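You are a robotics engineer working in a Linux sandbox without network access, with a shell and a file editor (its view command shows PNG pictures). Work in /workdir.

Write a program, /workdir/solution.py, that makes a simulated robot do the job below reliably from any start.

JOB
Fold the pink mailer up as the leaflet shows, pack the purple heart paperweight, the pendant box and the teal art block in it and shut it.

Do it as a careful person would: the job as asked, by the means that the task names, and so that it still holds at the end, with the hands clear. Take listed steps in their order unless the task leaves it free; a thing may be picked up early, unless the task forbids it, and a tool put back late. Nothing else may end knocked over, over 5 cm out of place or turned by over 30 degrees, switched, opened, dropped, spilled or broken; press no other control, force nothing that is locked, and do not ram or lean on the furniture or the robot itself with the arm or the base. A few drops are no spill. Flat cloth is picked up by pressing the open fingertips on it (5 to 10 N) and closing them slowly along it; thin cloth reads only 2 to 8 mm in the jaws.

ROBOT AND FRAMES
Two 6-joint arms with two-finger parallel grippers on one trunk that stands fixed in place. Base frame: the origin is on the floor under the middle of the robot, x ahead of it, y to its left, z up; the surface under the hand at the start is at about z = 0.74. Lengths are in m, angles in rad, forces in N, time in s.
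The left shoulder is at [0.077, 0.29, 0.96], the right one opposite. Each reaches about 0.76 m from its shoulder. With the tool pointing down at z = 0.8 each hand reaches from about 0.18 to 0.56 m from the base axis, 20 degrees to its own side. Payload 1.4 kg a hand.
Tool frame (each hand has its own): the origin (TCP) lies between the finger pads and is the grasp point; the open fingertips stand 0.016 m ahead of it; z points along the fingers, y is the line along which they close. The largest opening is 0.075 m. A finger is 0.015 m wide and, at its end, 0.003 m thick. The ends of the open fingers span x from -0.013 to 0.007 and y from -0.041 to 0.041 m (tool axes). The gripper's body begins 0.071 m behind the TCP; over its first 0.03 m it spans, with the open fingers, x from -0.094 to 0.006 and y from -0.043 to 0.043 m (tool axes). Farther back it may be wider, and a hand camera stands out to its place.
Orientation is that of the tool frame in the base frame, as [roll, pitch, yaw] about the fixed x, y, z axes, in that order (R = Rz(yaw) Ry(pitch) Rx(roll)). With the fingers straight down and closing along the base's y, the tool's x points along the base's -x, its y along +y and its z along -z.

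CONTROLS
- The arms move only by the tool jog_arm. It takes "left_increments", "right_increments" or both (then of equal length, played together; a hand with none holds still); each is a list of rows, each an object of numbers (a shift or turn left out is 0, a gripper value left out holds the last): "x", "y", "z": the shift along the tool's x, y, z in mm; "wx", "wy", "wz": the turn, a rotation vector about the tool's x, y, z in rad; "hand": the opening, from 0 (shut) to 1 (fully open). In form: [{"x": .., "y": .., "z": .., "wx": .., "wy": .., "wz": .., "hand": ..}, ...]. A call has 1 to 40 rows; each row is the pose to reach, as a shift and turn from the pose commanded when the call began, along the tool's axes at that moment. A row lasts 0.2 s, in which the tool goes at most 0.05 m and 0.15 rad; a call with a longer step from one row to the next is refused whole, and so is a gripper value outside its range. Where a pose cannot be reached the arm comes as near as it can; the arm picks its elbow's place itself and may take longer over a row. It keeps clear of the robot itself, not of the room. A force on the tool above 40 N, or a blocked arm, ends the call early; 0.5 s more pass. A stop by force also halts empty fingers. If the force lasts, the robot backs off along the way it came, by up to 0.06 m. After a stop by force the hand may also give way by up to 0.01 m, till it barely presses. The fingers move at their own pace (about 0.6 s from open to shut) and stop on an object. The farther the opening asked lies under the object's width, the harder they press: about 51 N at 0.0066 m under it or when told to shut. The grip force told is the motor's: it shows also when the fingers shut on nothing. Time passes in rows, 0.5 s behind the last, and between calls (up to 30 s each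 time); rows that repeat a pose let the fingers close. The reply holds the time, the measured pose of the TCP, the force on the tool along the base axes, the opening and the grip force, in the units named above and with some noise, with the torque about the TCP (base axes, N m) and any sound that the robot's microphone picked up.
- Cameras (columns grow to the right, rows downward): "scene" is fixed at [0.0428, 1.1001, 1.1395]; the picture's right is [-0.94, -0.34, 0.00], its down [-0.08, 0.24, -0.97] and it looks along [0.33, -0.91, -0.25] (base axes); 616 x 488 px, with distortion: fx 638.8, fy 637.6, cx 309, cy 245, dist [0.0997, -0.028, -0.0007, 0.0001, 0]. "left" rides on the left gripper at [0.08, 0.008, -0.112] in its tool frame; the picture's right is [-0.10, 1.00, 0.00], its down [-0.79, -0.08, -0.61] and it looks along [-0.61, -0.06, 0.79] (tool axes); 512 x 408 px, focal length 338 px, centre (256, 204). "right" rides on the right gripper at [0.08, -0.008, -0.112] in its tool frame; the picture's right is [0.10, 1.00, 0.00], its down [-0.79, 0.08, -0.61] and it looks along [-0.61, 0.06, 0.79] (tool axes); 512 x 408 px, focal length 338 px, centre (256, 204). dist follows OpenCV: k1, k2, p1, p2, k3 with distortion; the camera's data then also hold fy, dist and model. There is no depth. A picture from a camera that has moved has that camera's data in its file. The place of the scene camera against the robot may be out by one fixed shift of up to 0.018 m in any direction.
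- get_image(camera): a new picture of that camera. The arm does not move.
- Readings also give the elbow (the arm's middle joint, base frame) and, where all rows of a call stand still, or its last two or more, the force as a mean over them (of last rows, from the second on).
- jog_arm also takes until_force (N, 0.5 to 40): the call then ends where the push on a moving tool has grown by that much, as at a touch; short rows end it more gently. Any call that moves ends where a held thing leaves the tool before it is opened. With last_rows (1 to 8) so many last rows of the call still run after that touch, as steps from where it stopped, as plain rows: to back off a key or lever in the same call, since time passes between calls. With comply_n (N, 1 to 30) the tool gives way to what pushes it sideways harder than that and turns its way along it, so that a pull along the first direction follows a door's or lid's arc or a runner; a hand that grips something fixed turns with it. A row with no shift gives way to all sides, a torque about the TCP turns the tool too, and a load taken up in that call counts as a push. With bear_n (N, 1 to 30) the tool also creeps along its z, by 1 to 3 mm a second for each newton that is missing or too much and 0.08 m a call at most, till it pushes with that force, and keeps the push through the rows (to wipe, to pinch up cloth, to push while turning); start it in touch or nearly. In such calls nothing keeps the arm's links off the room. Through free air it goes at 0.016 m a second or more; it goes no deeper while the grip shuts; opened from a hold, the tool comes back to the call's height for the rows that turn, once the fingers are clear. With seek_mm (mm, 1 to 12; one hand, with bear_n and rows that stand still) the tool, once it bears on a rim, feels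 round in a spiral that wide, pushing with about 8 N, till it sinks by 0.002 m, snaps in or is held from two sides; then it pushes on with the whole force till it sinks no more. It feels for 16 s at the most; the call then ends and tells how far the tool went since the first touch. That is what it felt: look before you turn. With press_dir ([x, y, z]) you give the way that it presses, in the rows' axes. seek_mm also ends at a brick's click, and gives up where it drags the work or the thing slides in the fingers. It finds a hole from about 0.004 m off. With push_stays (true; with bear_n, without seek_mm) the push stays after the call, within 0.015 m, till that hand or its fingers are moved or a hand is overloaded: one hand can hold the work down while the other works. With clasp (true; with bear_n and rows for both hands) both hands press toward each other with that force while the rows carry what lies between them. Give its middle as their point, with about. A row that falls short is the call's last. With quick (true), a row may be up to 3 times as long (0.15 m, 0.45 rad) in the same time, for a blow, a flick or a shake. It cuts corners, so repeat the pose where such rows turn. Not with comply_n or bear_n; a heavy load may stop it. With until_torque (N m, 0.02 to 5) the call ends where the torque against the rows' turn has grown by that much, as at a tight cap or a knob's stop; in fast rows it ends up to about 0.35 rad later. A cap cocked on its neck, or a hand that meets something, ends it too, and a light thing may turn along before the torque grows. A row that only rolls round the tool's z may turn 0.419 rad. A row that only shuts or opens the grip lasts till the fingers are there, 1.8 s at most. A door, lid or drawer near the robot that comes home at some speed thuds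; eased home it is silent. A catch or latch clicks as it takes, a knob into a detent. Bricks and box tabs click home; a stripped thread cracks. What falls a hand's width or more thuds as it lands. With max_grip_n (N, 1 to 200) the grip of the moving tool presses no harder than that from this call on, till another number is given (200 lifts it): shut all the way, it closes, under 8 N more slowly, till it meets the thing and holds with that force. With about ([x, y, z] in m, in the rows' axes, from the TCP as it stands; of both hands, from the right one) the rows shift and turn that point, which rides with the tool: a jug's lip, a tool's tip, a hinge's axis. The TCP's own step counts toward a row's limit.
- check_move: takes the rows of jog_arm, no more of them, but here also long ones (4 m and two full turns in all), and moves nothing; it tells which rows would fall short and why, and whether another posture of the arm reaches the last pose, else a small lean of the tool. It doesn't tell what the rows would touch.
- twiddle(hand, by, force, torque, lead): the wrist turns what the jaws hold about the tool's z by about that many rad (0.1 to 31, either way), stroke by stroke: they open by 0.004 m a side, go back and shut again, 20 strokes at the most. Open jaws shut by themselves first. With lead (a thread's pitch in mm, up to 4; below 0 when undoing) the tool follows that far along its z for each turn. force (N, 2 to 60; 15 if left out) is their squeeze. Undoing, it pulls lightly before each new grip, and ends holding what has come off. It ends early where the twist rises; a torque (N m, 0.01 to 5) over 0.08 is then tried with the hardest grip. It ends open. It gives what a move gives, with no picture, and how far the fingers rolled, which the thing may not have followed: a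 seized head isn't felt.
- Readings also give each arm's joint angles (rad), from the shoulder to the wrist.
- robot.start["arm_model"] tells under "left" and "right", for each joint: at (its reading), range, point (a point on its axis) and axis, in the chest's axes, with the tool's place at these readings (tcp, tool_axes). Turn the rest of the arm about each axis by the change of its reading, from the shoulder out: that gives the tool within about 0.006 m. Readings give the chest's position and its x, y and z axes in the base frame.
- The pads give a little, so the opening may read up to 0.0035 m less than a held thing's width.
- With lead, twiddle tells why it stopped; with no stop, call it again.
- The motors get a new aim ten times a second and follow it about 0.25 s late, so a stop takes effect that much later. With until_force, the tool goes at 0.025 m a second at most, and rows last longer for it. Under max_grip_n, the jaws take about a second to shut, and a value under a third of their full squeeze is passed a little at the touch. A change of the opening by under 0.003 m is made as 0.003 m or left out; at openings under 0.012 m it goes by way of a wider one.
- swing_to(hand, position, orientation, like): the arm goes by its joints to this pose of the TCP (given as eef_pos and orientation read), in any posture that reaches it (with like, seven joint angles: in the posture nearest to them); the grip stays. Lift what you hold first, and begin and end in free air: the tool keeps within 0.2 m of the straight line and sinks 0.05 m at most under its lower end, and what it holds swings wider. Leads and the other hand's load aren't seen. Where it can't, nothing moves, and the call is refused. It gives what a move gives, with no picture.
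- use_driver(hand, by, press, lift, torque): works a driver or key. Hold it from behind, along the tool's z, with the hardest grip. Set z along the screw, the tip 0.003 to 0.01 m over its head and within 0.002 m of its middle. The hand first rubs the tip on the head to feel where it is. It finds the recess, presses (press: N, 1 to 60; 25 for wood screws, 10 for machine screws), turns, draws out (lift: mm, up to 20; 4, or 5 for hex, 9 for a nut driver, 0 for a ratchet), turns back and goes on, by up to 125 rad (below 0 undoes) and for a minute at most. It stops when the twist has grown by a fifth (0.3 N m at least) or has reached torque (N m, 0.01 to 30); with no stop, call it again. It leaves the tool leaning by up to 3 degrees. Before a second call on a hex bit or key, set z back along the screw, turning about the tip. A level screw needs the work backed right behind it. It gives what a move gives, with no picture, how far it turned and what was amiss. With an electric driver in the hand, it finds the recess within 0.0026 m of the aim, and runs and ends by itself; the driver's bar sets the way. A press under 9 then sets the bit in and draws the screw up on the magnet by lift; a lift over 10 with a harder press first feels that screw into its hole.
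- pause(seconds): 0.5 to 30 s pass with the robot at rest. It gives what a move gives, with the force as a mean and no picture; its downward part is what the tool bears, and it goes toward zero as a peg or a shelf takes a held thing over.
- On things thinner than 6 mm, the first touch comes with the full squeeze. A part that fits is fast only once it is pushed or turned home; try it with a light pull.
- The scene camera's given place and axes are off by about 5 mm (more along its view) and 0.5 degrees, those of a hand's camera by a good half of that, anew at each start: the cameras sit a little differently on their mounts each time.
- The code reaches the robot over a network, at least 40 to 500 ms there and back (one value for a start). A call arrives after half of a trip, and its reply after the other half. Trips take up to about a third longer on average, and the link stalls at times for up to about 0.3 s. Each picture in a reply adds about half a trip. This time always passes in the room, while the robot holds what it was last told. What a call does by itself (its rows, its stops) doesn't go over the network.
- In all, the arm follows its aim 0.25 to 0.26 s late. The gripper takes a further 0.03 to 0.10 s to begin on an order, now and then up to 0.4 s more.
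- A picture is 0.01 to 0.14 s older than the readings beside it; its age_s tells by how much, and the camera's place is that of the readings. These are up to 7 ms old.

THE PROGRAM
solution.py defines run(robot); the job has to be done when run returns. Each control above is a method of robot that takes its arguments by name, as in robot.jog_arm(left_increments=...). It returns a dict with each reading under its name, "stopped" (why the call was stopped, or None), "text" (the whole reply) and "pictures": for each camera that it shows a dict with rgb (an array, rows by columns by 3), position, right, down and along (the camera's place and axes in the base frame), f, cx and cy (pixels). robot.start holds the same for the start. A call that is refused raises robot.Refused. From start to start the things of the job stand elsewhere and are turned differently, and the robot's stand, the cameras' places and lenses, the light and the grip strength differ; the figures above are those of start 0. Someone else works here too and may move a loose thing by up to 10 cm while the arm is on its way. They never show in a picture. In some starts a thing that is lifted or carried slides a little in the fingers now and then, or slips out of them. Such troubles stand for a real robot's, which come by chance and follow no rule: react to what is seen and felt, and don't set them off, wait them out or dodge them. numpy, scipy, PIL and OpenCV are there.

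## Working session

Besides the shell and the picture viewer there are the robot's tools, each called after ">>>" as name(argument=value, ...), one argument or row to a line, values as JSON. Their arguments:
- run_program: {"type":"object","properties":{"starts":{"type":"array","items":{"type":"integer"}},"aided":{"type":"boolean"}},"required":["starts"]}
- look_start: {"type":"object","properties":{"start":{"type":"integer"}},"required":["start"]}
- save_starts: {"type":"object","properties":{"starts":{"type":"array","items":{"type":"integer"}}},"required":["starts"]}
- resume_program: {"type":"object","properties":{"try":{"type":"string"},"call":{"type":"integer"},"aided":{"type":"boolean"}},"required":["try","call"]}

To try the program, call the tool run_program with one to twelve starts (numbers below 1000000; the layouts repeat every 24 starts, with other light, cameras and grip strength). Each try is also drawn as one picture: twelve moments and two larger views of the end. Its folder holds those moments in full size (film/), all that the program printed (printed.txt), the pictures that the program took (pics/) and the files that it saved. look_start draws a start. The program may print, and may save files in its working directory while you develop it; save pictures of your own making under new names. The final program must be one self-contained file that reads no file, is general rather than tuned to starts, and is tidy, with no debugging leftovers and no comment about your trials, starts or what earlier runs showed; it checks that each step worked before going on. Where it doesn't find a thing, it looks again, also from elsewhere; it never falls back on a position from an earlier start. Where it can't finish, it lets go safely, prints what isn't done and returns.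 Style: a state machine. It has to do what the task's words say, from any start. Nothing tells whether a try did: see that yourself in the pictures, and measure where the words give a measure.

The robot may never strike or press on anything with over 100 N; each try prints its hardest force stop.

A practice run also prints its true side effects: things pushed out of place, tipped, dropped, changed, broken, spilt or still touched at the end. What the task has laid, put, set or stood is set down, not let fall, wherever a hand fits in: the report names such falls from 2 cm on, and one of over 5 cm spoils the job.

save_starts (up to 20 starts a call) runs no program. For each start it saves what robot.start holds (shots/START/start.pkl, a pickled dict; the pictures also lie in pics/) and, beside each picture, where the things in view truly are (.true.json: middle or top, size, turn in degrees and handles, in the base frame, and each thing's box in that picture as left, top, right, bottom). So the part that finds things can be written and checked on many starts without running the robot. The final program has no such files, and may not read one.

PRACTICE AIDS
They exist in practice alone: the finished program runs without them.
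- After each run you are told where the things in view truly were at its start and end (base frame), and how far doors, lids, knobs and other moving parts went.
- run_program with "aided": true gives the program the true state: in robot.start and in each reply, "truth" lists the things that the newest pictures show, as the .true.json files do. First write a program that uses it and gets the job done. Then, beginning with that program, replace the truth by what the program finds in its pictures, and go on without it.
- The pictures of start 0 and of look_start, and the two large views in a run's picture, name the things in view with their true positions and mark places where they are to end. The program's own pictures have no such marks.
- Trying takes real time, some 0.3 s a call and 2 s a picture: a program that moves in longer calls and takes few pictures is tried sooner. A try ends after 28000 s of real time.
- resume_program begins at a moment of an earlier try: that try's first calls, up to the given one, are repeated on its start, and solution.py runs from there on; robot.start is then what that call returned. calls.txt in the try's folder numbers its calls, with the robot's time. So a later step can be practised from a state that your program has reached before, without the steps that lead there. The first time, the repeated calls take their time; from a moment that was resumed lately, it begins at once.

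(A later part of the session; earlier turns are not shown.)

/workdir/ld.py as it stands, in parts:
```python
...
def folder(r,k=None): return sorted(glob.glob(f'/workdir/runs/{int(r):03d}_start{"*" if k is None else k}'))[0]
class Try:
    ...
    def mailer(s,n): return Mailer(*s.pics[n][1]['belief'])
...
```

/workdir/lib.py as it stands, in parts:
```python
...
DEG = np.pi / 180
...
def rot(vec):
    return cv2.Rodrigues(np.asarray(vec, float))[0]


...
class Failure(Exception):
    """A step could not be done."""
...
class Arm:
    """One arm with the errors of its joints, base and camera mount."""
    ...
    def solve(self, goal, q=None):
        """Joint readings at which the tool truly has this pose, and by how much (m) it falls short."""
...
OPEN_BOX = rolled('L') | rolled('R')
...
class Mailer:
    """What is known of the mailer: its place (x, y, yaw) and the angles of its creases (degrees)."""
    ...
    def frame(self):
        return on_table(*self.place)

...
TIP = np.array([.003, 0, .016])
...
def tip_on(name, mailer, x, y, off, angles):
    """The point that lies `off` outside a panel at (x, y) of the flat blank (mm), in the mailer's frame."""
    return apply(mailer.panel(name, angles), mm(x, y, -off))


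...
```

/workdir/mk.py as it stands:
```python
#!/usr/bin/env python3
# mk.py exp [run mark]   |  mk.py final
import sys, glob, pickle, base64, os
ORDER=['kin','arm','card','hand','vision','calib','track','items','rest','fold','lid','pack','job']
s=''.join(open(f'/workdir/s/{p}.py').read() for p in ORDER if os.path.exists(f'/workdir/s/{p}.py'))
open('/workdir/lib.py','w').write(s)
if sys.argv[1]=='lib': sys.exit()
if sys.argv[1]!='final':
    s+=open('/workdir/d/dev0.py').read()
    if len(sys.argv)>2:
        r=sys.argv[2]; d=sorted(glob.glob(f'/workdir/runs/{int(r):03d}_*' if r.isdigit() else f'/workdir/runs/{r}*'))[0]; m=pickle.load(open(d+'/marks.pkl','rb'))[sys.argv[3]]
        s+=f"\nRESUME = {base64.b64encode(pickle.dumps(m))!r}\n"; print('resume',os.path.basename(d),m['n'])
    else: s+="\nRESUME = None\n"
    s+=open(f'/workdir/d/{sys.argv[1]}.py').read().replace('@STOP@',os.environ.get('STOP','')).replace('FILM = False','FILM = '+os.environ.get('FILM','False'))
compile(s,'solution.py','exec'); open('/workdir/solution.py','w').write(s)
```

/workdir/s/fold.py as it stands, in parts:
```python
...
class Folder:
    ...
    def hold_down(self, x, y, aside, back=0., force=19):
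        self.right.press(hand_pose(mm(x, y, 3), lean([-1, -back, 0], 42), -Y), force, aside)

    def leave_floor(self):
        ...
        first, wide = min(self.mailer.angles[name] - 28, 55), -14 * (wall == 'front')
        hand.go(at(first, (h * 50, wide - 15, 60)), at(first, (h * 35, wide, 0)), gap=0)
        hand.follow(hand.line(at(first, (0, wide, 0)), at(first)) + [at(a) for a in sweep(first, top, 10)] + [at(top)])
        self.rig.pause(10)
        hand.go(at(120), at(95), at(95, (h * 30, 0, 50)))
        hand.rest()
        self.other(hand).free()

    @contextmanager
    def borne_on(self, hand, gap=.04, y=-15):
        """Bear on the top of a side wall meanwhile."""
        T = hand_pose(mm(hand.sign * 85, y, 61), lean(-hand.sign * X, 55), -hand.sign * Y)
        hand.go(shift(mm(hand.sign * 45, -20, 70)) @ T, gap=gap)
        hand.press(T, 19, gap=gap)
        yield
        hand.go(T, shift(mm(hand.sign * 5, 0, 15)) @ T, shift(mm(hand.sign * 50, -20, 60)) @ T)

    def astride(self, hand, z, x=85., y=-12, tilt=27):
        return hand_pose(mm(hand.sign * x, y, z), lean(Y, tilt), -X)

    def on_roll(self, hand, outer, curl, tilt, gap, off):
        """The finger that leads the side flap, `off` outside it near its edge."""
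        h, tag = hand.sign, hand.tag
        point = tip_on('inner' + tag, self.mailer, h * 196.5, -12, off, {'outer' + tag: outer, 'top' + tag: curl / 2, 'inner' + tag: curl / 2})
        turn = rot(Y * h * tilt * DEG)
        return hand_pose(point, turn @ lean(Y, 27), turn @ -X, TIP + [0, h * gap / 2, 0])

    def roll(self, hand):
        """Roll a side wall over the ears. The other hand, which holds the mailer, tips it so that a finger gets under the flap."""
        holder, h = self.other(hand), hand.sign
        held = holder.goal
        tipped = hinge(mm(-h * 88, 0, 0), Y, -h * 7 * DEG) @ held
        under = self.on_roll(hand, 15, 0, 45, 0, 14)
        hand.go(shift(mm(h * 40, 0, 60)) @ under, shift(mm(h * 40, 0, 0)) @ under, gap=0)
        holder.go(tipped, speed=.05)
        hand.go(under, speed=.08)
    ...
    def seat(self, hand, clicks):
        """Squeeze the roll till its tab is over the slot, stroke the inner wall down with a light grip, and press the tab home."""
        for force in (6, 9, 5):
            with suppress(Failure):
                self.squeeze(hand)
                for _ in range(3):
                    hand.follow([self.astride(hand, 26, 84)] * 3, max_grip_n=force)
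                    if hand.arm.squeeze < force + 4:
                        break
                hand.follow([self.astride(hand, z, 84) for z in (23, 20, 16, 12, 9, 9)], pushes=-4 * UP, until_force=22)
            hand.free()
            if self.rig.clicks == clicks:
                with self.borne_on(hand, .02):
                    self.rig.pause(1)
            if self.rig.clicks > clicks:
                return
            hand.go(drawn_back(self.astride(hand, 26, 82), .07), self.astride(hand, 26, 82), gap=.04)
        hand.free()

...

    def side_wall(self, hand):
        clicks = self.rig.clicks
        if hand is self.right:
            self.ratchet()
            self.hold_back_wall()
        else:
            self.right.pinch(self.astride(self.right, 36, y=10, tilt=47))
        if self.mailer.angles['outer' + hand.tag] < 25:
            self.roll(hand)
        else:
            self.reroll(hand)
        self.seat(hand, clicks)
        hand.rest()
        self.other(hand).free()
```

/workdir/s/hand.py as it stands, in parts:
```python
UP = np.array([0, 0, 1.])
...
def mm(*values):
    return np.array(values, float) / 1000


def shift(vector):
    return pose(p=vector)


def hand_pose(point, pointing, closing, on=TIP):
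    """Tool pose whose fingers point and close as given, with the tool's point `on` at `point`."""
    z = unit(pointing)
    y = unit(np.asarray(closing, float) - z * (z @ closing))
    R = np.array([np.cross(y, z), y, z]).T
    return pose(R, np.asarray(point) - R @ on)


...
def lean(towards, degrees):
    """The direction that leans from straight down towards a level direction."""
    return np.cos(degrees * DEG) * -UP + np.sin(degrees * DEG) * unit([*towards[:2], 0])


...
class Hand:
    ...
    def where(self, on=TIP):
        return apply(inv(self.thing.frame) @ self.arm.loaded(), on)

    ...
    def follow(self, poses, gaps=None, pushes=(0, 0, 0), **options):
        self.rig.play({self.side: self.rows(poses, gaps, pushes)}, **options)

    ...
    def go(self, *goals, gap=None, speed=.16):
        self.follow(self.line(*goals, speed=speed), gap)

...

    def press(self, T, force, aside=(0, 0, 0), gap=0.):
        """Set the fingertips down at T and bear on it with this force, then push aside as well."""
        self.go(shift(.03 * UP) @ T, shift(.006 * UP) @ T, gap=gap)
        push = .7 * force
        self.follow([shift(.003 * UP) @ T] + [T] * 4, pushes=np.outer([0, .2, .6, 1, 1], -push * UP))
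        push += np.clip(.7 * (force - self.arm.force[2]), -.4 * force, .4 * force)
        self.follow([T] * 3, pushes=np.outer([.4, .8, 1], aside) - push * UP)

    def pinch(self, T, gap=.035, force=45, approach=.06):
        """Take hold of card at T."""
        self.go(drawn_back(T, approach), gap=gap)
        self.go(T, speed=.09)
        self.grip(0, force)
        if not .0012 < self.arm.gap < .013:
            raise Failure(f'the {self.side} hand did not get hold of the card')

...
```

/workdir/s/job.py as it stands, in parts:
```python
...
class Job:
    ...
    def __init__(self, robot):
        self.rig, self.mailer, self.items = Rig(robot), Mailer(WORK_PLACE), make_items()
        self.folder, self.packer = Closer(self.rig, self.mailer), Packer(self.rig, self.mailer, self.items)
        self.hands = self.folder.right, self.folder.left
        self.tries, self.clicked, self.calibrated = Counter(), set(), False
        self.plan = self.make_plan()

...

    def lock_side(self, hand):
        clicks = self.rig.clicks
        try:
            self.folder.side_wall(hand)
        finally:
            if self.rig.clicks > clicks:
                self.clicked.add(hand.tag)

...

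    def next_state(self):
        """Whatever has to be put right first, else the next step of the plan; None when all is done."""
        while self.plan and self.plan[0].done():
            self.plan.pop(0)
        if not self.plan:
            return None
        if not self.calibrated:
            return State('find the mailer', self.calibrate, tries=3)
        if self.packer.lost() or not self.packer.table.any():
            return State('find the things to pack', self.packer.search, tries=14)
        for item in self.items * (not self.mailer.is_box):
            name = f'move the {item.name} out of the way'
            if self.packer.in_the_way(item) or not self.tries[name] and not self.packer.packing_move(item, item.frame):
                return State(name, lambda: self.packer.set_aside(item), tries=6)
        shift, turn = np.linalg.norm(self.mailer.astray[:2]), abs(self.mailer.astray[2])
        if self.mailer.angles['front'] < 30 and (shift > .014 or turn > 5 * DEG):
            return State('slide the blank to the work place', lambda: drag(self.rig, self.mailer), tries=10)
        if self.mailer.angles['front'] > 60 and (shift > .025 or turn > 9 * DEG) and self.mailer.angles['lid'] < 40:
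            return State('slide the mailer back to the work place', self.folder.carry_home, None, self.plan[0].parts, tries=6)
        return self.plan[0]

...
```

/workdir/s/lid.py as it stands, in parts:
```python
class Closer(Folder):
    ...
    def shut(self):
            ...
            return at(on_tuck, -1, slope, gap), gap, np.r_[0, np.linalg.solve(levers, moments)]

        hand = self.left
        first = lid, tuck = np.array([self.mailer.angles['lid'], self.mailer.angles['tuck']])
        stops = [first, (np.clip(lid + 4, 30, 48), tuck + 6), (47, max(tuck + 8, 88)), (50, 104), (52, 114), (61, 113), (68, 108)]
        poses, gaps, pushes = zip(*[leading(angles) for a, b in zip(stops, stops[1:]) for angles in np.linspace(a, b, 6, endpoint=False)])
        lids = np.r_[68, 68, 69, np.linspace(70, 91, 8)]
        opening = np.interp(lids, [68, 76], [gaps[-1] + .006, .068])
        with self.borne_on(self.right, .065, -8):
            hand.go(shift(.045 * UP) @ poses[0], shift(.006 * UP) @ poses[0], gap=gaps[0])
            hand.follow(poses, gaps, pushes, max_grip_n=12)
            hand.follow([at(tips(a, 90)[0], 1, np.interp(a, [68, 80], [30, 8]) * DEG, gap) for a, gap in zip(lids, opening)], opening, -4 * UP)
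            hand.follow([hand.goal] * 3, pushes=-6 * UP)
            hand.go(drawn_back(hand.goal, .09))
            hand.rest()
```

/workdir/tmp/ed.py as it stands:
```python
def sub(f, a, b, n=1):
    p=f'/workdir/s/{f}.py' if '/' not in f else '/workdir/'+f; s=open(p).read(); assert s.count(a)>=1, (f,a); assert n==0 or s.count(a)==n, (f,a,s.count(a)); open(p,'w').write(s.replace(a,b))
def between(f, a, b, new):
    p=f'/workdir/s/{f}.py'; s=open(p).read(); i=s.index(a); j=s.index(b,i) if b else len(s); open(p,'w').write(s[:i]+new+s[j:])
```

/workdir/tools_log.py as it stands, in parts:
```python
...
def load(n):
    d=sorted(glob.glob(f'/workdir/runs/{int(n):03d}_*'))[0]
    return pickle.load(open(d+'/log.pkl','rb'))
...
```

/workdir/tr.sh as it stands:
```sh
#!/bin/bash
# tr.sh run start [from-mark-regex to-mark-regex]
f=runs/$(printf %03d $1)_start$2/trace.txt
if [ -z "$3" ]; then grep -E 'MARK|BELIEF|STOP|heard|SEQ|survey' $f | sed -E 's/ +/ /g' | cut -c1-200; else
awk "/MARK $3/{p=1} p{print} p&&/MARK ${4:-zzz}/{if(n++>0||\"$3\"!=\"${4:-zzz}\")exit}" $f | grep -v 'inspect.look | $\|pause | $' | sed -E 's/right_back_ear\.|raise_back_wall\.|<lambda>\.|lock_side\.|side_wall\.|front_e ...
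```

```bash
cd /workdir && cat d/dev0.py d/j1.py; ./tr.sh 73 3 roll_right_side1 roll_right_side2 | tail -60
```

```text
import pickle, base64, sys, copy
np.set_printoptions(precision=3, suppress=True, linewidth=200)
SHORT = {'front wall': 'F', 'back wall': 'B', 'lid': 'lid', 'tuck flap': 'tuck', 'left front ear': 'feL', 'right front ear': 'feR', 'left back ear': 'beL', 'right back ear': 'beR',
         'left outer wall': 'oL', 'right outer wall': 'oR', 'left wall top': 'tL', 'right wall top': 'tR', 'left inner wall': 'iL', 'right inner wall': 'iR', 'left lid wing': 'wL', 'right lid wing': 'wR'}
NAME = dict(F='front', B='back', lid='lid', tuck='tuck', **{a + t: b + t for a, b in dict(fe='front ear', be='back ear', o='outer', t='top', i='inner', w='wing').items() for t in 'LR'})
HIDE = {'<lambda>', 'go', '_srun', 'call', 'play', 'follow', 'run', 'wrapped', '<listcomp>', '<genexpr>', '<module>', 'main', 'step'}
class Log:
    def __init__(self, robot, base=0):
        self.r = robot; self.start = robot.start; self.Refused = robot.Refused; self.log = [('start', {}, robot.start)]; self.n = base; self.last = robot.start; self.marks = {}
        self.lines = []; self.known = {}; self.shown = {}; self.rig = None; self.mailer = None; self.film = None; self.M = None
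    def note(self, *a):
        self.lines.append('      # ' + ' '.join(str(x) for x in a))
    def __getattr__(self, name):
        def call(**k):
            f = sys._getframe(1); names = []
            while f is not None and f.f_globals is globals():
                if f.f_code.co_name not in HIDE: names.append(f.f_code.co_name)
                f = f.f_back
            self.n += 1
            r = getattr(self.r, name)(**k); self.log.append((name, k, r)); self.last = r; r['n'] = self.n; r['where'] = '.'.join(names[::-1][-4:])
            s = f"{self.n:4d} {r.get('clock', 0) or 0:5.0f} {r['where']}"
            for t in r.get('truth', []):
                if 'now' in t and t['name'].startswith('pink mailer '): self.known[SHORT[t['name'][12:]]] = t['now']
                if t['name'][:4] in ('purp', 'pend', 'teal'):
                    v = (*np.round(np.array(t['centre']) * 1e3).astype(int).tolist(), t['yaw'], t['tilt']); o = self.shown.get(t['name'][:4])
                    if o is None or np.abs(np.subtract(v, o)).max() > 1: s += f" {t['name'][:4]}={v}"; self.shown[t['name'][:4]] = v
                if t['name'] == 'pink mailer': self.M = (*t['centre'][:2], t['yaw'], t['tilt'])
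            ch = {n: v for n, v in self.known.items() if abs(v - self.shown.get(n, 0)) > 1.5}; self.shown.update(ch)
            s += ' | ' + ' '.join(f'{n}={v:.0f}' for n, v in ch.items())
            if self.M and self.M != self.shown.get('M'): s += f' M={self.M[0]*1e3:.0f},{self.M[1]*1e3:.0f},{self.M[2]:.0f},t{self.M[3]}'; self.shown['M'] = self.M
            if name == 'get_image' and self.rig:
                r['arms'] = {sd: dict(cast=a.cast, error=a.error.copy(), q=a.q.copy(), gap=a.gap) for sd, a in self.rig.arms.items()}; r['known'] = dict(self.known); r['M'] = self.M
                if self.mailer: r['belief'] = (self.mailer.place.copy(), dict(self.mailer.angles))
            if any('heard' in l for l in r['text'].split('\n')): s += ' ' + ' '.join(l for l in r['text'].split('\n') if 'heard' in l)
            if r['stopped']: s += ' STOP ' + r['stopped']; print('STOP', self.n, r['where'], r['stopped'][:90])
            self.lines.append(s); self.moved = [sd for sd in SIDES if sd + '_increments' in k or k.get('hand') == sd]
            return r
        return call
    def save(self):
        pickle.dump(self.log, open('log.pkl', 'wb')); pickle.dump(self.marks, open('marks.pkl', 'wb')); open('trace.txt', 'w').write('\n'.join(self.lines) + '\n')

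def _wrap():
    play = Rig.play
    def wrapped(self, rows, **o):
        L = self.robot; L.rig = self
        try: play(self, rows, **o)
        finally:
            M = L.mailer.frame if L.mailer else np.eye(4)
            for sd in rows:
                a = self[sd]; p = apply(inv(M) @ a.loaded(), [.003, 0, .016]); g = apply(inv(M) @ a.goal, [.003, 0, .016])
                L.lines[-1] += f" |{sd[0]} {np.round(p * 1e3).astype(int)} d{np.round((p - g) * 1e3).astype(int)} g{a.gap * 1e3:.1f}/{L.last.get(sd + '_finger_force', 0):.0f} F{np.linalg.norm(a.force):.0f}"
            if L.film:
                for c in L.film(list(rows), L.last.get('where', '')): L.get_image(camera=c); L.lines.pop() if L.lines[-1].endswith('| ') else None
    Rig.play = wrapped
_wrap()

def mark(rig, name, **state):
    r = rig.robot
    r.marks[name] = dict(n=r.n, start={k: v for k, v in r.start.items() if k not in ('pictures', 'truth')} | {'pictures': {s: {'rgb': np.zeros((4, 4, 3), 'u1')} for s in SIDES}}, clicks=rig.clicks, known=dict(r.known), M=r.M,
                         arms={s: dict(cast=a.cast, error=a.error, aim=a.aim, aim_q=a.aim_q, hand=a.hand, q=a.q, gap=a.gap, force=a.force, goal=a.goal) for s, a in rig.arms.items()}, state=pickle.loads(pickle.dumps(state)))
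    r.lines.append(f'MARK {name} {r.n}')

def restore(robot):
    m = pickle.loads(base64.b64decode(RESUME)); robot = Log(robot, m['n']); robot.start = {'pictures': {s: {'rgb': np.zeros((4, 4, 3), 'u1')} for s in SIDES}} | m['start']; rig = Rig(robot); robot.rig = rig
    robot.known = dict(m.get('known', {})); robot.M = m.get('M'); rig.clicks = m.get('clicks', 0)
    for s in SIDES:
        rig[s].__dict__.update(m['arms'][s])
        if 'goal' not in m['arms'][s]: rig[s].goal = rig[s].tool(rig[s].aim_q)
    return rig, m['state']

def angles_known(rig):
    return {NAME[k]: v for k, v in rig.robot.known.items()}

import zlib, time, traceback
STOP = '@STOP@'
FILM = False
def snapshot(J):
    return dict(place=J.mailer.place, angles=J.mailer.angles, tipped=J.mailer.tipped, items=[(i.frame, i.packed) for i in J.items], table=zlib.compress((J.packer.table > 0).tobytes()),
                tries=dict(J.tries), clicked=J.clicked, calibrated=J.calibrated, left=len(J.plan))
def load_job(J, st):
    J.mailer.place = np.array(st['place']); J.mailer.angles |= st['angles']; J.mailer.tipped = st.get('tipped', 0)
    if 'items' not in st:
        J.calibrated = True; J.clicked = {'L', 'R'}; return
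    for i, (f, p) in zip(J.items, st['items']): i.frame, i.packed = f, p
    J.packer.table = np.frombuffer(zlib.decompress(st['table']), bool).reshape(J.packer.table.shape).astype('f4')
    J.tries = Counter(st['tries']); J.clicked = st['clicked']; J.calibrated = st['calibrated']; J.plan = J.plan[-st['left']:]
class Done(Exception): pass
def short(n):
    for a, b in (('the ', ''), ('purple heart paperweight', 'heart'), (' art block', ''), (' box', ''), (' out of way', ''), (' to work place', ''), (' wall', ''), ('fold ', ''), ('stand ', ''), (' up', ''), (' in', ''), (' over', '')): n = n.replace(a, b)
    return n.replace(' ', '_')
_run = Survey.run
def _srun(self):
    try: return _run(self)
    finally: self.rig.robot.note('survey', len(self.sightings), np.round(getattr(self, 'misfits', []), 0), [np.round(self.rig[s].error / Arm.SPREAD, 1) for s in SIDES])
Survey.run = _srun
LOGS = []
def run(robot):
    if RESUME: rig, st = restore(robot); L = rig.robot
    else: L = Log(robot)
    LOGS.append(L); J = Job(L)
    if RESUME: J.rig.arms.update(rig.arms); J.rig.clicks = rig.clicks; J.folder.__init__(J.rig, J.mailer); J.packer.__init__(J.rig, J.mailer, J.items); J.plan = J.make_plan(); J.hands = J.folder.right, J.folder.left; load_job(J, st)
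    L.rig = J.rig; L.mailer = J.mailer; seq = []
    if FILM: L.film = lambda sides, w: ['scene'] if not w.endswith('.rest.go') else []
    def step(state):
        name = short(state.name); tag = name + str(J.tries[state.name] + 1)
        mark(J.rig, tag, **snapshot(J))
        if STOP and re.search(STOP, tag): raise Done
        seq.append(name); t0 = time.process_time(); Job.step(J, state); m = J.mailer
        L.note('BELIEF', np.round(m.place / [.001, .001, DEG]), ' '.join(f'{k}={v:.0f}' for k, v in m.angles.items() if abs(v) > 3 and abs(v - 90) > 3), f'tip={m.tipped:.0f}',
               [None if i.frame is None else np.round(place_of(i.frame) / [.001, .001, DEG]).astype(int).tolist() + ['P'] * i.packed for i in J.items], f'cpu {time.process_time() - t0:.0f}')
    J.step = step
    try: J.run()
    except Done: pass
    except Exception: print(traceback.format_exc()[-900:])
    finally:
        mark(J.rig, 'end', **snapshot(J)); L.lines.append('SEQ ' + ' '.join(seq)); L.save()
import re
 285 556 ratchet.hold_back_wall.turn_back_wall | B=87 |l [-84 26 36] d[ 1 -1 0] g2.0/58 F4
 287 566 ratchet.drop_back_wall.turn_back_wall | B=48 M=404,7,-93,t0 |l [-86 54 46] d[-1 -1 2] g2.0/58 F2
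 288 567 ratchet.drop_back_wall.let_go.grip | B=46 |l [-85 55 46] d[0 0 2] g29.9/0 F2
 289 569 ratchet.drop_back_wall.let_go | |l [-86 46 75] d[-1 -1 -3] g29.9/0 F1
 290 570 hold_back_wall.pinch | |l [-85 55 82] d[0 0 4] g35.0/0 F1
 291 571 hold_back_wall.pinch | |l [-85 55 48] d[ 0 -1 4] g35.0/0 F1
 292 573 hold_back_wall.pinch.grip | M=405,7,-93,t0 |l [-84 56 46] d[ 1 -1 2] g2.0/58 F1
 293 576 hold_back_wall.turn_back_wall | B=91 M=404,7,-92,t0 |l [-84 24 34] d[ 1 -1 -1] g2.0/58 F5
 294 581 roll | |r [238 -12 15] d[1 0 0] g0.0/44 F2
 295 582 roll | oL=6 beL=88 M=407,9,-91,t6 |l [-92 24 34] d[-3 -1 -1] g2.0/58 F2
 296 584 roll | M=408,9,-91,t6 |r [198 -12 16] d[1 0 1] g0.0/44 F2
 297 585 roll | oR=9 tR=5 iR=4 oL=1 M=406,9,-91,t0 |l [-87 23 34] d[-2 -2 0] g2.0/58 F8
 298 588 roll | oR=74 tR=22 iR=7 M=406,8,-91,t0 |r [ 94 -14 107] d[ 2 -2 -3] g0.0/44 F1
 299 593 roll | feR=91 oR=90 tR=79 iR=89 beR=90 M=406,9,-91,t0 |r [80 -7 21] d[-4 5 4] g18.4/3 F6
 300 594 seat.squeeze | feR=90 tR=69 iR=111 beL=90 M=404,10,-92,t1 |r [ 82 -12 24] d[ 0 0 -2] g8.5/58 F5
 302 598 seat | M=404,10,-93,t1 |r [ 83 -13 23] d[-1 -1 -3] g9.2/9 F4
 303 600 seat | tR=75 iR=105 M=403,10,-93,t0 |r [ 83 -12 11] d[-1 0 2] g9.2/6 F8
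 304 601 seat.free | |r [ 83 -12 11] d[0 0 0] g9.2/6 F1
 305 602 seat.free.grip | |r [ 82 -12 11] d[-1 -1 1] g29.2/0 F1
 306 604 seat.free | |r [ 83 -43 74] d[0 1 1] g29.2/0 F2
 307 608 borne_on | |r [131 -35 131] d[1 0 0] g20.4/0 F2
 308 609 borne_on.press | |r [ 86 -15 68] d[1 0 1] g20.4/0 F2
 309 611 borne_on.press | |r [111 -32 35] d[ 26 -17 -26] g20.4/0 F1
 310 612 borne_on.press | |r [125 -42 21] d[ 40 -27 -40] g20.4/0 F1
 312 616 borne_on | |r [135 -34 119] d[ 0 1 -2] g20.4/0 F2
 313 621 seat | |r [ 83 -16 28] d[ 1 -4 2] g40.5/0 F2
 314 622 seat.squeeze | |r [ 83 -15 28] d[ 1 -3 2] g8.5/58 F2
 316 626 seat | |r [ 84 -14 28] d[ 0 -2 2] g9.2/13 F4
 317 628 seat | tR=78 iR=102 |r [ 83 -11 15] d[-1 1 6] g9.2/12 F15
 318 629 seat.free | |r [ 82 -12 15] d[-1 0 1] g9.2/11 F1
 319 630 seat.free.grip | |r [ 82 -12 16] d[-1 -1 1] g29.2/0 F1
 320 632 seat.free | |r [ 81 -43 76] d[-2 1 0] g29.2/0 F1
 321 636 borne_on | |r [130 -34 131] d[0 1 0] g20.1/0 F2
 322 637 borne_on.press | |r [ 85 -17 68] d[ 0 -2 1] g20.1/0 F2
 323 639 borne_on.press | |r [108 -31 35] d[ 23 -16 -26] g20.1/0 F1
 324 640 borne_on.press | |r [124 -43 21] d[ 39 -28 -40] g20.1/0 F0
 326 644 borne_on | tR=77 |r [135 -34 120] d[ 0 1 -1] g20.1/0 F2
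 327 649 seat | |r [ 81 -14 25] d[-1 -2 -1] g40.1/0 F2
 328 650 seat.squeeze | M=403,11,-93,t0 |r [ 82 -14 26] d[ 0 -2 0] g8.5/58 F2
 330 654 seat | |r [ 82 -13 26] d[-2 -1 0] g9.5/6 F2
 331 656 seat | tR=79 |r [ 82 -11 13] d[-2 1 4] g9.5/7 F10
 332 658 seat.free | |r [ 81 -11 13] d[ 0 -1 1] g9.2/6 F1
 333 659 seat.free.grip | |r [ 81 -11 13] d[ 0 -1 1] g29.2/0 F1
 334 660 seat.free | |r [ 81 -45 76] d[-1 -2 1] g29.2/0 F2
 335 665 borne_on | |r [130 -35 131] d[0 0 0] g20.4/0 F2
 336 666 borne_on.press | |r [ 87 -19 70] d[ 2 -4 3] g20.4/0 F1
 337 668 borne_on.press | |r [110 -32 33] d[ 25 -17 -28] g20.4/0 F2
 338 669 borne_on.press | |r [125 -43 20] d[ 40 -28 -41] g20.4/0 F1
 340 673 borne_on | |r [135 -36 120] d[ 0 -1 -1] g20.4/0 F2
 341 678 seat | |r [ 83 -15 28] d[ 1 -3 2] g40.5/0 F1
 342 679 seat.free | |r [ 84 -16 28] d[ 1 -2 0] g40.5/0 F1
 343 680 seat.free | |r [ 81 -47 90] d[-2 -1 0] g40.5/0 F3
 344 684 rest | |r [175 -59 215] d[ 1 -1 0] g75.1/0 F1
 345 685 free | B=89 M=404,10,-93,t1 |l [-87 24 36] d[ 0 -1 1] g2.0/58 F1
 346 686 free.grip | tR=77 B=81 M=401,10,-94,t0 |l [-87 24 36] d[ 0 -1 1] g22.1/0 F1
 347 687 free | |l [-85 -27 83] d[2 1 1] g22.1/0 F2
 348 688 inspect.rest | |r [174 -59 216] d[ 0 -1 1] g75.1/0 F1
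 349 692 inspect.rest | |l [-158 -72 216] d[-2 0 1] g75.1/0 F2
 # BELIEF [405. 10. -94.] back=82 back earR=100 topR=80 innerR=102 tip=0 [[412, -359, 78], [609, 287, -156], [387, -451, 67]] cpu 8
MARK roll_right_side2 351
```

```bash
cd /workdir && cat tmp/ed.py && cat > tmp/e1.py <<'EOF'
from tmp.ed import *
between('fold.py', '''    @contextmanager
    def borne_on''', '''    def astride''', '''    @contextmanager
    def borne_on(self, hand, x=76, y=-15, gap=.04):
        """Bear on the top of a side wall meanwhile. Fingertips that slip off it are set down again further in."""
        def at(x):
            return hand_pose(mm(hand.sign * x, y, 58 + .7 * min(x - 81, 0)), lean(-hand.sign * X, 55), -hand.sign * Y)

        clear = shift(mm(hand.sign * 50, -20, 70)) @ at(x)
        for T in map(at, (x, x - 3, x - 6)):
            hand.go(clear, shift(.02 * UP) @ T, gap=gap)
            hand.follow([shift(.008 * UP) @ T, T, T, T], pushes=np.outer([0, 0, 0, -3], UP))
            hand.bear(T, 19)
            if hand.where()[2] > .045:
                break
            hand.go(T @ shift([0, 0, -.04]))
        else:
            raise Failure(f'the {hand.side} hand slips off the side wall')
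        yield
        hand.go(T, shift(mm(hand.sign * 5, 0, 20)) @ T, clear)

''')
sub('fold.py', 'with self.borne_on(hand, .02):', 'with self.borne_on(hand, gap=.02):')
sub('lid.py', 'with self.borne_on(self.right, .065, -8):', 'with self.borne_on(self.right, 83, -8, .065):')
between('hand.py', '    def press(self', '    def pinch', '''    def bear(self, T, force, aside=(0, 0, 0)):
        """Bear on what the fingertips touch at T with this force, then push aside as well."""
        push = .7 * force
        self.follow([T] * 4, pushes=np.outer([.2, .6, 1, 1], -push * UP))
        push += np.clip(.7 * (force - self.arm.force[2]), -.4 * force, .4 * force)
        self.follow([T] * 3, pushes=np.outer([.4, .8, 1], aside) - push * UP)

''')
sub('fold.py', '''        self.right.press(hand_pose(mm(x, y, 3), lean([-1, -back, 0], 42), -Y), force, aside)
''', '''        T = hand_pose(mm(x, y, 3), lean([-1, -back, 0], 42), -Y)
        self.right.go(shift(.03 * UP) @ T, shift(.006 * UP) @ T, shift(.003 * UP) @ T, gap=0)
        self.right.bear(T, force, aside)
''')
between('job.py', '    def lock_side', '    def next_state', '''    def is_rolled(self, hand):
        outer, top, inner = (self.mailer.angles[name + hand.tag] for name in ('outer', 'top', 'inner'))
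        return outer > 78 and top + inner > 155

    def lock_side(self, hand):
        if not self.is_rolled(hand):
            self.clicks_before[hand.tag] = self.rig.clicks
        self.folder.side_wall(hand, self.clicks_before[hand.tag])

    def is_locked(self, hand):
        """A rolled wall is locked once its tab has been heard to click."""
        return self.is_rolled(hand) and self.rig.clicks > self.clicks_before[hand.tag]

''')
sub('job.py', "self.tries, self.clicked, self.calibrated = Counter(), set(), False", "self.tries, self.clicks_before, self.calibrated = Counter(), Counter(), False")
sub('fold.py', '''    def side_wall(self, hand):
        clicks = self.rig.clicks
''', '''    def side_wall(self, hand, clicks):
''')
EOF
./py tmp/e1.py && grep -n "press(" s/*.py; sed -i 's/clicked=J.clicked/clicks_before=J.clicks_before/; s/J.clicked = {.L., .R.}; return/J.rig.clicks = 2; return/; s/J.clicked = st\[.clicked.\]/J.clicks_before = st.get("clicks_before", Counter())/' d/j1.py; grep -n click d/j1.py | cut -c1-200; STOP='pack|move' ./py mk.py j1 073_start3 roll_right_side1
```

```text
def sub(f, a, b, n=1):
    p=f'/workdir/s/{f}.py' if '/' not in f else '/workdir/'+f; s=open(p).read(); assert s.count(a)>=1, (f,a); assert n==0 or s.count(a)==n, (f,a,s.count(a)); open(p,'w').write(s.replace(a,b))
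def between(f, a, b, new):
    p=f'/workdir/s/{f}.py'; s=open(p).read(); i=s.index(a); j=s.index(b,i) if b else len(s); open(p,'w').write(s[:i]+new+s[j:])
7:                tries=dict(J.tries), clicks_before=J.clicks_before, calibrated=J.calibrated, left=len(J.plan))
11:        J.calibrated = True; J.rig.clicks = 2; return
14:    J.tries = Counter(st['tries']); J.clicks_before = st.get("clicks_before", Counter()); J.calibrated = st['calibrated']; J.plan = J.plan[-st['left']:]
29:    if RESUME: J.rig.arms.update(rig.arms); J.rig.clicks = rig.clicks; J.folder.__init__(J.rig, J.mailer); J.packer.__init__(J.rig, J.mailer, J.items); J.plan = J.make_plan(); J.hands = J.folder.ri
resume 073_start3 281Traceback (most recent call last):
  File "/workdir/tmp/e1.py", line 2, in <module>
    between('fold.py', '''    @contextmanager
    ~~~~~~~^^^^^^^^^^^^^^^^^^^^^^^^^^^^^^^^^^
        def borne_on''', '''    def astride''', '''    @contextmanager
        ^^^^^^^^^^^^^^^^^^^^^^^^^^^^^^^^^^^^^^^^^^^^^^^^^^^^^^^^^^^^^^
    ...<17 lines>...
    
    
    ''')
    ^^^^
  File "/workdir/tmp/ed.py", line 4, in between
    p=f'/workdir/s/{f}.py'; s=open(p).read(); i=s.index(a); j=s.index(b,i) if b else len(s); open(p,'w').write(s[:i]+new+s[j:])
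                              ~~~~^^^
FileNotFoundError: [Errno 2] No such file or directory: '/workdir/s/fold.py.py'
```

```bash
cd /workdir && sed -i "s/'fold.py'/'fold'/; s/'lid.py'/'lid'/; s/'hand.py'/'hand'/; s/'job.py'/'job'/" tmp/e1.py && ./py tmp/e1.py && grep -n "press(" s/*.py; STOP='pack|move' ./py mk.py j1 073_start3 roll_right_side1
```

```text
s/arm.py:129:            with suppress(Failure):
s/calib.py:65:            with suppress(Failure):
s/fold.py:216:        with suppress(Slipped):  # the inner wall may snap in ahead of the finger
s/fold.py:232:        with suppress(Slipped):
s/fold.py:238:            with suppress(Failure):
s/job.py:89:            with suppress(Failure):
s/job.py:92:            with suppress(Failure):
s/job.py:94:            with suppress(Failure):
s/pack.py:185:        with suppress(Failure):  # it is let go where it meets something
resume 073_start3 281
```

>>> resume_program(
  try="073_start3",
  call=281,
  aided=true,
)

```text
start 3: the program ran to its end; ended at 676 s after 65 calls; force stops 0; side effects: none; picture: runs/074_start3/film.png
truly, at the start (base frame, m): pink mailer middle [0.361, 0.044, 0.741], turned -92.0 degrees; purple heart paperweight middle [0.343, 0.293, 0.748], turned 135.0 degrees; pink mailer inside top [0.365, 0.044, 0.743], turned -92.0 degrees; pendant box middle [0.487, 0.288, 0.748], turned 123.0 degrees; teal art block middle [0.431, -0.193, 0.748], turned 40.0 degrees; pink mailer right front ear middle [0.279, -0.061, 0.741], turned to -0.0 degrees (shut 90.0, open 0.0); pink mailer right outer wall middle [0.357, -0.074, 0.741], turned to -0.0 degrees (shut 90.0, open 0.0); pink mailer right wall top middle [0.356, -0.106, 0.741], turned to -0.0 degrees (shut 90.0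, open 0.0); pink mailer front wall middle [0.281, 0.046, 0.741], turned to 0.0 degrees (shut 90.0, open 0.0); pink mailer right inner wall middle [0.355, -0.138, 0.741], turned to -0.0 degrees (shut 90.0, open 0.0); pink mailer left inner wall middle [0.367, 0.225, 0.741], turned to -0.0 degrees (shut 90.0, open 0.0); pink mailer right back ear middle [0.437, -0.066, 0.741], turned to 0.0 degrees (shut 90.0, open 0.0); pink mailer left wall top middle [0.366, 0.193, 0.741], turned to -0.0 degrees (shut 90.0, open 0.0); pink mailer left outer wall middle [0.365, 0.161, 0.741], turned to -0.0 degrees (shut 90.0, open 0.0); pink mailer left front ear middle [0.285, 0.154, 0.741], turned to -0.0 degrees (shut 90.0, open 0.0); pink mailer back wall middle [0.442, 0.041, 0.741], turned to -0.0 degrees (shut 90.0, open 0.0)
truly, at the end (base frame, m): pink mailer middle [0.406, 0.009, 0.741], turned -92.0 degrees; purple heart paperweight middle [0.412, -0.366, 0.748], turned 35.0 degrees; pink mailer inside top [0.41, 0.009, 0.743], turned -92.0 degrees; pendant box middle [0.601, 0.287, 0.748], turned 114.0 degrees; teal art block middle [0.381, -0.449, 0.748], turned 66.0 degrees; pink mailer left lid wing middle [0.462, 0.106, 0.85], turned to 0.1 degrees (shut 90.0, open 0.0); pink mailer right lid wing middle [0.456, -0.09, 0.85], turned to 0.1 degrees (shut 90.0, open 0.0); pink mailer left wall top middle [0.409, 0.094, 0.8], turned to 83.1 degrees (shut 90.0, open 0.0); pink mailer right wall top middle [0.404, -0.076, 0.799], turned to 93.2 degrees (shut 90.0, open 0.0); pink mailer tuck flap middle [0.46, 0.008, 0.925], turned to -0.0 degrees (shut 90.0, open 0.0); pink mailer left outer wall middle [0.409, 0.098, 0.771], turned to 89.5 degrees (shut 90.0, open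 0.0); pink mailer left inner wall middle [0.408, 0.091, 0.772], turned to 96.2 degrees (shut 90.0, open 0.0); pink mailer right outer wall middle [0.403, -0.079, 0.771], turned to 89.5 degrees (shut 90.0, open 0.0); pink mailer right inner wall middle [0.404, -0.072, 0.771], turned to 86.1 degrees (shut 90.0, open 0.0); pink mailer lid middle [0.459, 0.008, 0.849], turned to -0.1 degrees (shut 90.0, open 0.0); pink mailer right back ear middle [0.433, -0.077, 0.769], turned to 89.4 degrees (shut 90.0, open 0.0)
truly, parts that move: pink mailer right front ear turns from 90 (shut) to 0 (open) degrees: -0 at the start, -5.8 to 158.8 on the way, 89.4 at the end; pink mailer right outer wall turns from 90 (shut) to 0 (open) degrees: -0 at the start, -0 to 90.2 on the way, 89.5 at the end; pink mailer right wall top turns from 90 (shut) to 0 (open) degrees: -0 at the start, -0 to 95.1 on the way, 93.2 at the end; pink mailer front wall turns from 90 (shut) to 0 (open) degrees: 0 at the start, 0 to 137.6 on the way, 89.3 at the end; pink mailer right inner wall turns from 90 (shut) to 0 (open) degrees: -0 at the start, -0 to 111.7 on the way, 86.1 at the end; pink mailer left inner wall turns from 90 (shut) to 0 (open) degrees: -0 at the start, -0.1 to 110.3 on the way, 96.2 at the end; pink mailer right back ear turns from 90 (shut) to 0 (open) degrees: 0 at the start, -0.1 to 136.5 on the way, 89.4 at the end; pink mailer left wall top turns from 90 (shut) to 0 (open) degrees: -0 at the start, -0 to 87 on the way, 83.1 at the end
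STOP 299 lock_side.side_wall.roll stopped in row 19 (right hand): the held thing left the tool; the commanded pose is now th
```

```bash
cd /workdir; ls runs | tail -3; ./tr.sh 74 3 roll_right_side1 end | grep -v ratchet | tail -62
```

```text
073_start3
073_start7
074_start3
MARK roll_right_side1 281
 290 566 hold_back_wall.pinch | |l [-85 54 81] d[0 0 3] g35.0/0 F1
 291 567 hold_back_wall.pinch | |l [-85 55 47] d[ 0 -1 4] g35.0/0 F1
 292 570 hold_back_wall.pinch.grip | beL=90 M=406,7,-93,t0 |l [-85 55 46] d[ 0 -2 2] g2.0/58 F0
 293 573 hold_back_wall.turn_back_wall | B=90 M=406,7,-92,t0 |l [-84 24 32] d[ 1 -1 -2] g2.0/58 F4
 294 577 roll | |r [238 -12 15] d[1 0 0] g0.0/44 F2
 295 578 roll | oL=6 beL=88 M=409,9,-91,t6 |l [-92 23 34] d[-3 -2 -1] g2.0/58 F1
 296 580 roll | |r [197 -13 16] d[ 0 -1 2] g0.0/44 F2
 297 581 roll | oR=9 tR=5 iR=5 oL=1 M=407,8,-90,t0 |l [-87 21 33] d[-2 -4 -2] g2.0/58 F11
 298 584 roll | oR=79 tR=14 iR=7 M=408,8,-90,t0 |r [ 93 -13 107] d[ 1 -1 -2] g0.0/45 F2
 299 589 roll | feR=92 oR=90 tR=81 iR=86 beR=90 M=407,9,-90,t0 STOP stopped in row 19 (right hand): the held thing left the tool; the commanded pose is now the measured o
 300 590 roll.renew.swing | 
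 301 591 roll.renew.swing | iR=88 M=407,10,-90,t0 |r [79 -8 24] d[0 0 0] g17.7/6 F1
 302 593 seat.squeeze | feR=90 tR=68 iR=112 beL=90 M=406,10,-92,t1 |r [ 82 -11 25] d[ 0 1 -1] g8.5/58 F2
 304 596 seat | M=405,9,-92,t1 |r [ 84 -12 25] d[ 0 0 -1] g9.2/10 F2
 305 598 seat | tR=76 iR=105 M=405,9,-92,t0 |r [ 84 -12 10] d[0 0 1] g9.2/5 F7
 306 599 seat.free | |r [ 84 -12 11] d[0 0 1] g9.2/5 F2
 307 601 seat.free.grip | |r [ 84 -12 11] d[0 0 1] g29.2/0 F0
 308 602 seat.free | |r [ 84 -43 73] d[1 1 0] g29.2/0 F1
 309 607 borne_on | |r [ 76 -17 74] d[ 0 -2 0] g20.4/0 F1
 310 608 borne_on | tR=80 iR=99 heard: click |r [ 70 -12 60] d[-6 3 6] g20.4/0 F8
 311 610 borne_on.bear | tR=91 iR=89 |r [ 70 -13 61] d[-6 2 6] g20.1/0 F16
 312 611 borne_on.bear | tR=95 iR=84 |r [ 69 -15 59] d[-7 0 4] g20.1/0 F18
 314 615 borne_on | F=88 |r [127 -34 123] d[ 1 1 -2] g20.4/0 F1
 315 618 rest | |r [174 -59 215] d[ 0 -1 0] g74.8/0 F2
 316 619 free | |l [-88 22 32] d[0 0 0] g2.0/58 F1
 317 620 free.grip | |l [-88 22 32] d[0 0 0] g22.1/0 F0
 318 622 free | |l [-88 -29 81] d[-1 1 1] g22.1/0 F1
 319 623 inspect.rest | |r [174 -59 216] d[ 0 -1 1] g74.8/0 F1
 320 626 inspect.rest | |l [-158 -70 215] d[-2 2 0] g75.1/0 F2
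 # BELIEF [408. 8. -92.] topR=81 innerR=100 tip=0 [[412, -359, 78], [609, 287, -156], [387, -451, 67]] cpu 6
MARK roll_left_side1 322
 323 634 pinch | |r [ 84 -35 79] d[-1 -1 2] g34.7/0 F1
 324 636 pinch | |r [85 9 35] d[ 0 -1 -1] g34.7/0 F2
 325 638 pinch.grip | iR=86 M=405,11,-92,t0 |r [84 11 36] d[-1 1 0] g8.8/42 F1
 326 642 roll | |l [-237 -14 15] d[ 0 -2 1] g0.0/44 F2
 327 643 roll | M=405,10,-91,t7 |r [89 10 37] d[0 0 0] g8.8/41 F1
 328 644 roll | |l [-195 -14 13] d[ 1 -2 -2] g0.0/44 F1
 329 646 roll | iL=4 tL=4 oL=8 M=405,9,-92,t1 |r [84 10 36] d[-1 0 0] g8.8/41 F16
 330 649 roll | iL=6 tL=7 oL=82 |l [-94 -15 109] d[-2 -3 0] g0.0/45 F1
 331 653 roll | iL=76 tL=87 oL=90 beL=91 M=405,9,-92,t0 |l [-81 -7 26] d[3 5 9] g19.4/18 F20
 332 655 seat.squeeze | feL=90 iL=110 tL=70 beL=90 |l [-84 -8 27] d[-2 4 1] g8.5/52 F1
 334 658 seat | |l [-84 -8 26] d[0 4 0] g9.2/10 F2
 335 660 seat | iL=97 tL=84 heard: click |l [-85 -7 14] d[-1 5 5] g9.5/6 F7
 336 662 seat.free | |l [-85 -7 13] d[ 0 0 -1] g9.2/6 F3
 337 663 seat.free.grip | |l [-86 -8 13] d[-1 -1 -1] g29.2/0 F1
 338 664 seat.free | |l [-83 -41 73] d[ 2 0 -2] g29.2/0 F1
 339 667 rest | |l [-155 -70 215] d[-1 0 0] g75.1/0 F1
 340 668 free | M=406,9,-92,t0 |r [85 11 36] d[ 1 -1 0] g8.8/41 F4
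 341 670 free.grip | tR=93 |r [86 11 35] d[ 1 -1 -1] g28.9/0 F2
 342 671 free | |r [ 83 -39 81] d[-1 1 -1] g28.9/0 F2
 343 674 inspect.rest | |r [175 -61 214] d[ 0 0 -1] g75.1/0 F1
 344 676 inspect.rest | |l [-155 -70 216] d[0 0 1] g75.1/0 F1
 # BELIEF [409. 8. -92.] topR=81 innerR=100 topL=81 innerL=99 tip=0 [[412, -359, 78], [609, 287, -156], [387, -451, 67]] cpu 5
MARK pack_heart1 346
MARK end 346
```

```bash
cd /workdir; ./py mk.py lib; cat tmp/p1.py | head -30; cat > tmp/r1.py <<'EOF'
from lib import *
import pickle
st=pickle.load(open('shots/0/start.pkl','rb'))
arm=Arm(st,'left')
def poses(mailer):
    def tips(lid, tuck):
        return [tip_on(name, mailer, 0, y, 0, {'lid': lid, 'tuck': tuck}) for name, y in (('lid', 182), ('tuck', 238))]
    return tips
rng=np.random.default_rng(0)
for side_lean,low in ((45,-15),(45,-8),(45,0),(55,-15),(55,-8),(35,-8)):
  for lift in (0,.02,.045):
    res=[]
    for dx in (-.02,0,.02):
      for dy in (-.02,.02):
        for yaw in (-98,-90,-82):
          for lid,tuck in ((-8,55),(0,65),(12,60)):
            m=Mailer([.412+dx,dy,yaw*DEG],OPEN_BOX)
            on_lid,on_tuck=poses(m)(lid,tuck); span=on_lid-on_tuck
            slope,gap=max(np.arctan2(span[2],span[1]),low*DEG),np.linalg.norm(span)
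            turn=rot(X*slope); T=hand_pose(on_tuck,turn@lean(X,side_lean),turn@Y,TIP+[0,-gap/2,0])
            q,short=arm.solve(m.frame@shift(lift*UP)@T,arm.chain.at)
            mar=np.abs(q[:,None]-arm.chain.range).min(1)/DEG
            res.append((short*1e3,*mar))
    res=np.array(res); print(side_lean,low,lift,'fail',(res[:,0]>4).mean().round(2),'max short',res[:,0].max().round(1),'min margins',res[:,1:].min(0).round(0),'median',np.median(res[:,1:],0).round(0))
EOF
./py tmp/r1.py
```

```text
from lib import *
import pickle,json,time,sys
from multiprocessing import Pool
cv2.setNumThreads(1)
def setup(k):
    class R: pass
    R.start=pickle.load(open(f'/workdir/shots/{k}/start.pkl','rb')); T={}
    for c in ('scene','left','right'):
        for t in json.load(open(f'/workdir/shots/{k}/pics/000_{c}.true.json'))['things']: T.setdefault(t['name'],t)
    rig=Rig(R); m=T['pink mailer']; M=Mailer([*m['centre'][:2],m['yaw']*DEG]); I=make_items()
    for it,o in zip(I,(45,90,0)): t=T[it.name]; it.frame=on_table(*t['centre'][:2],(t['yaw']+o)*DEG)
    P=Packer(rig,M,I); P.table[:]=1.*((GRID[...,0]>.28)&(GRID[...,0]<.8)&(GRID[...,1]<.30)&~((GRID[...,0]>.5)&(GRID[...,1]<-.17)))
    return P
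def one(k):
    P=setup(k); s=f'{k:2d}'; t0=time.time()
    for it in P.items:
        if not P.in_the_way(it) and P.packing_move(it,it.frame): s+=f' | {it.name[:4]} stays'; continue
        m=P.clearing_move(it)
        if m is None: s+=f' | {it.name[:4]} NONE spots={len(P.bare_spots(it)[0])} best={min(P.strain(h,it,it.frame,g,P.mailer) for h in P.hands for g in it.grasps([24,12,35,45])):.1f}'; continue
        s+=f' | {it.name[:4]} {m.hand.side[0]} t{m.grasp.tilt} s{P.strain(m.hand,it,it.frame,m.grasp,P.mailer):.1f} >{m.goal[0,3]:.2f},{m.goal[1,3]:.2f} h{bearing(m.goal[:3,:3]@m.grasp.heading)/DEG:.0f}'+('' if P.packing_move(it,m.goal) else ' LATER'); it.frame=m.goal
    return s+f' {time.time()-t0:.1f}s'
if __name__=='__main__':
  with Pool(2) as p:
    for s in p.imap(one,range(24)): print(s)
45 -15 0 fail 0.17 max short 63.5 min margins [143.  39.   0.   0.  41.  48.] median [148.  69.  51.  21.  42.  64.]
45 -15 0.02 fail 0.26 max short 68.7 min margins [143.  44.   0.   0.  41.  48.] median [148.  69.  46.  16.  42.  64.]
45 -15 0.045 fail 0.37 max short 88.9 min margins [143.  44.   0.   0.  41.  49.] median [148.  67.  37.  10.  42.  64.]
45 -8 0 fail 0.04 max short 37.9 min margins [142.  42.   0.   0.  43.  49.] median [147.  76.  63.  33.  45.  64.]
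45 -8 0.02 fail 0.07 max short 41.9 min margins [142.  46.   0.   0.  43.  49.] median [147.  76.  59.  28.  45.  64.]
45 -8 0.045 fail 0.13 max short 62.0 min margins [142.  48.   0.   0.  43.  49.] median [147.  76.  52.  22.  45.  64.]
45 0 0 fail 0.0 max short 0.0 min margins [140.  62.  34.  20.  45.  49.] median [146.  84.  74.  44.  49.  64.]
45 0 0.02 fail 0.0 max short 0.0 min margins [140.  58.  22.  11.  45.  49.] median [146.  84.  71.  40.  49.  64.]
45 0 0.045 fail 0.02 max short 7.1 min margins [140.  50.   0.   0.  45.  49.] median [146.  84.  65.  34.  49.  64.]
55 -15 0 fail 0.04 max short 31.9 min margins [146.  41.   0.   0.  31.  48.] median [151.  75.  66.  37.  33.  67.]
55 -15 0.02 fail 0.07 max short 44.5 min margins [146.  43.   0.   0.  31.  48.] median [151.  76.  63.  33.  33.  67.]
55 -15 0.045 fail 0.11 max short 66.6 min margins [146.  45.   0.   0.  31.  48.] median [151.  76.  58.  28.  33.  67.]
55 -8 0 fail 0.0 max short 0.0 min margins [145.  54.  25.  13.  33.  48.] median [150.  81.  74.  47.  36.  66.]
55 -8 0.02 fail 0.0 max short 3.4 min margins [145.  50.  13.   5.  33.  48.] median [150.  81.  72.  43.  36.  66.]
55 -8 0.045 fail 0.04 max short 40.0 min margins [145.  47.   0.   0.  33.  49.] median [150.  82.  67.  37.  36.  66.]
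35 -8 0 fail 0.19 max short 39.8 min margins [139.  43.   0.   0.  52.  50.] median [144.  69.  47.  19.  54.  63.]
35 -8 0.02 fail 0.28 max short 63.5 min margins [139.  46.   0.   0.  52.  50.] median [144.  68.  41.  13.  54.  63.]
35 -8 0.045 fail 0.46 max short 82.2 min margins [139.  47.   0.   0.  52.  50.] median [144.  67.  32.   9.  54.  63.]
```

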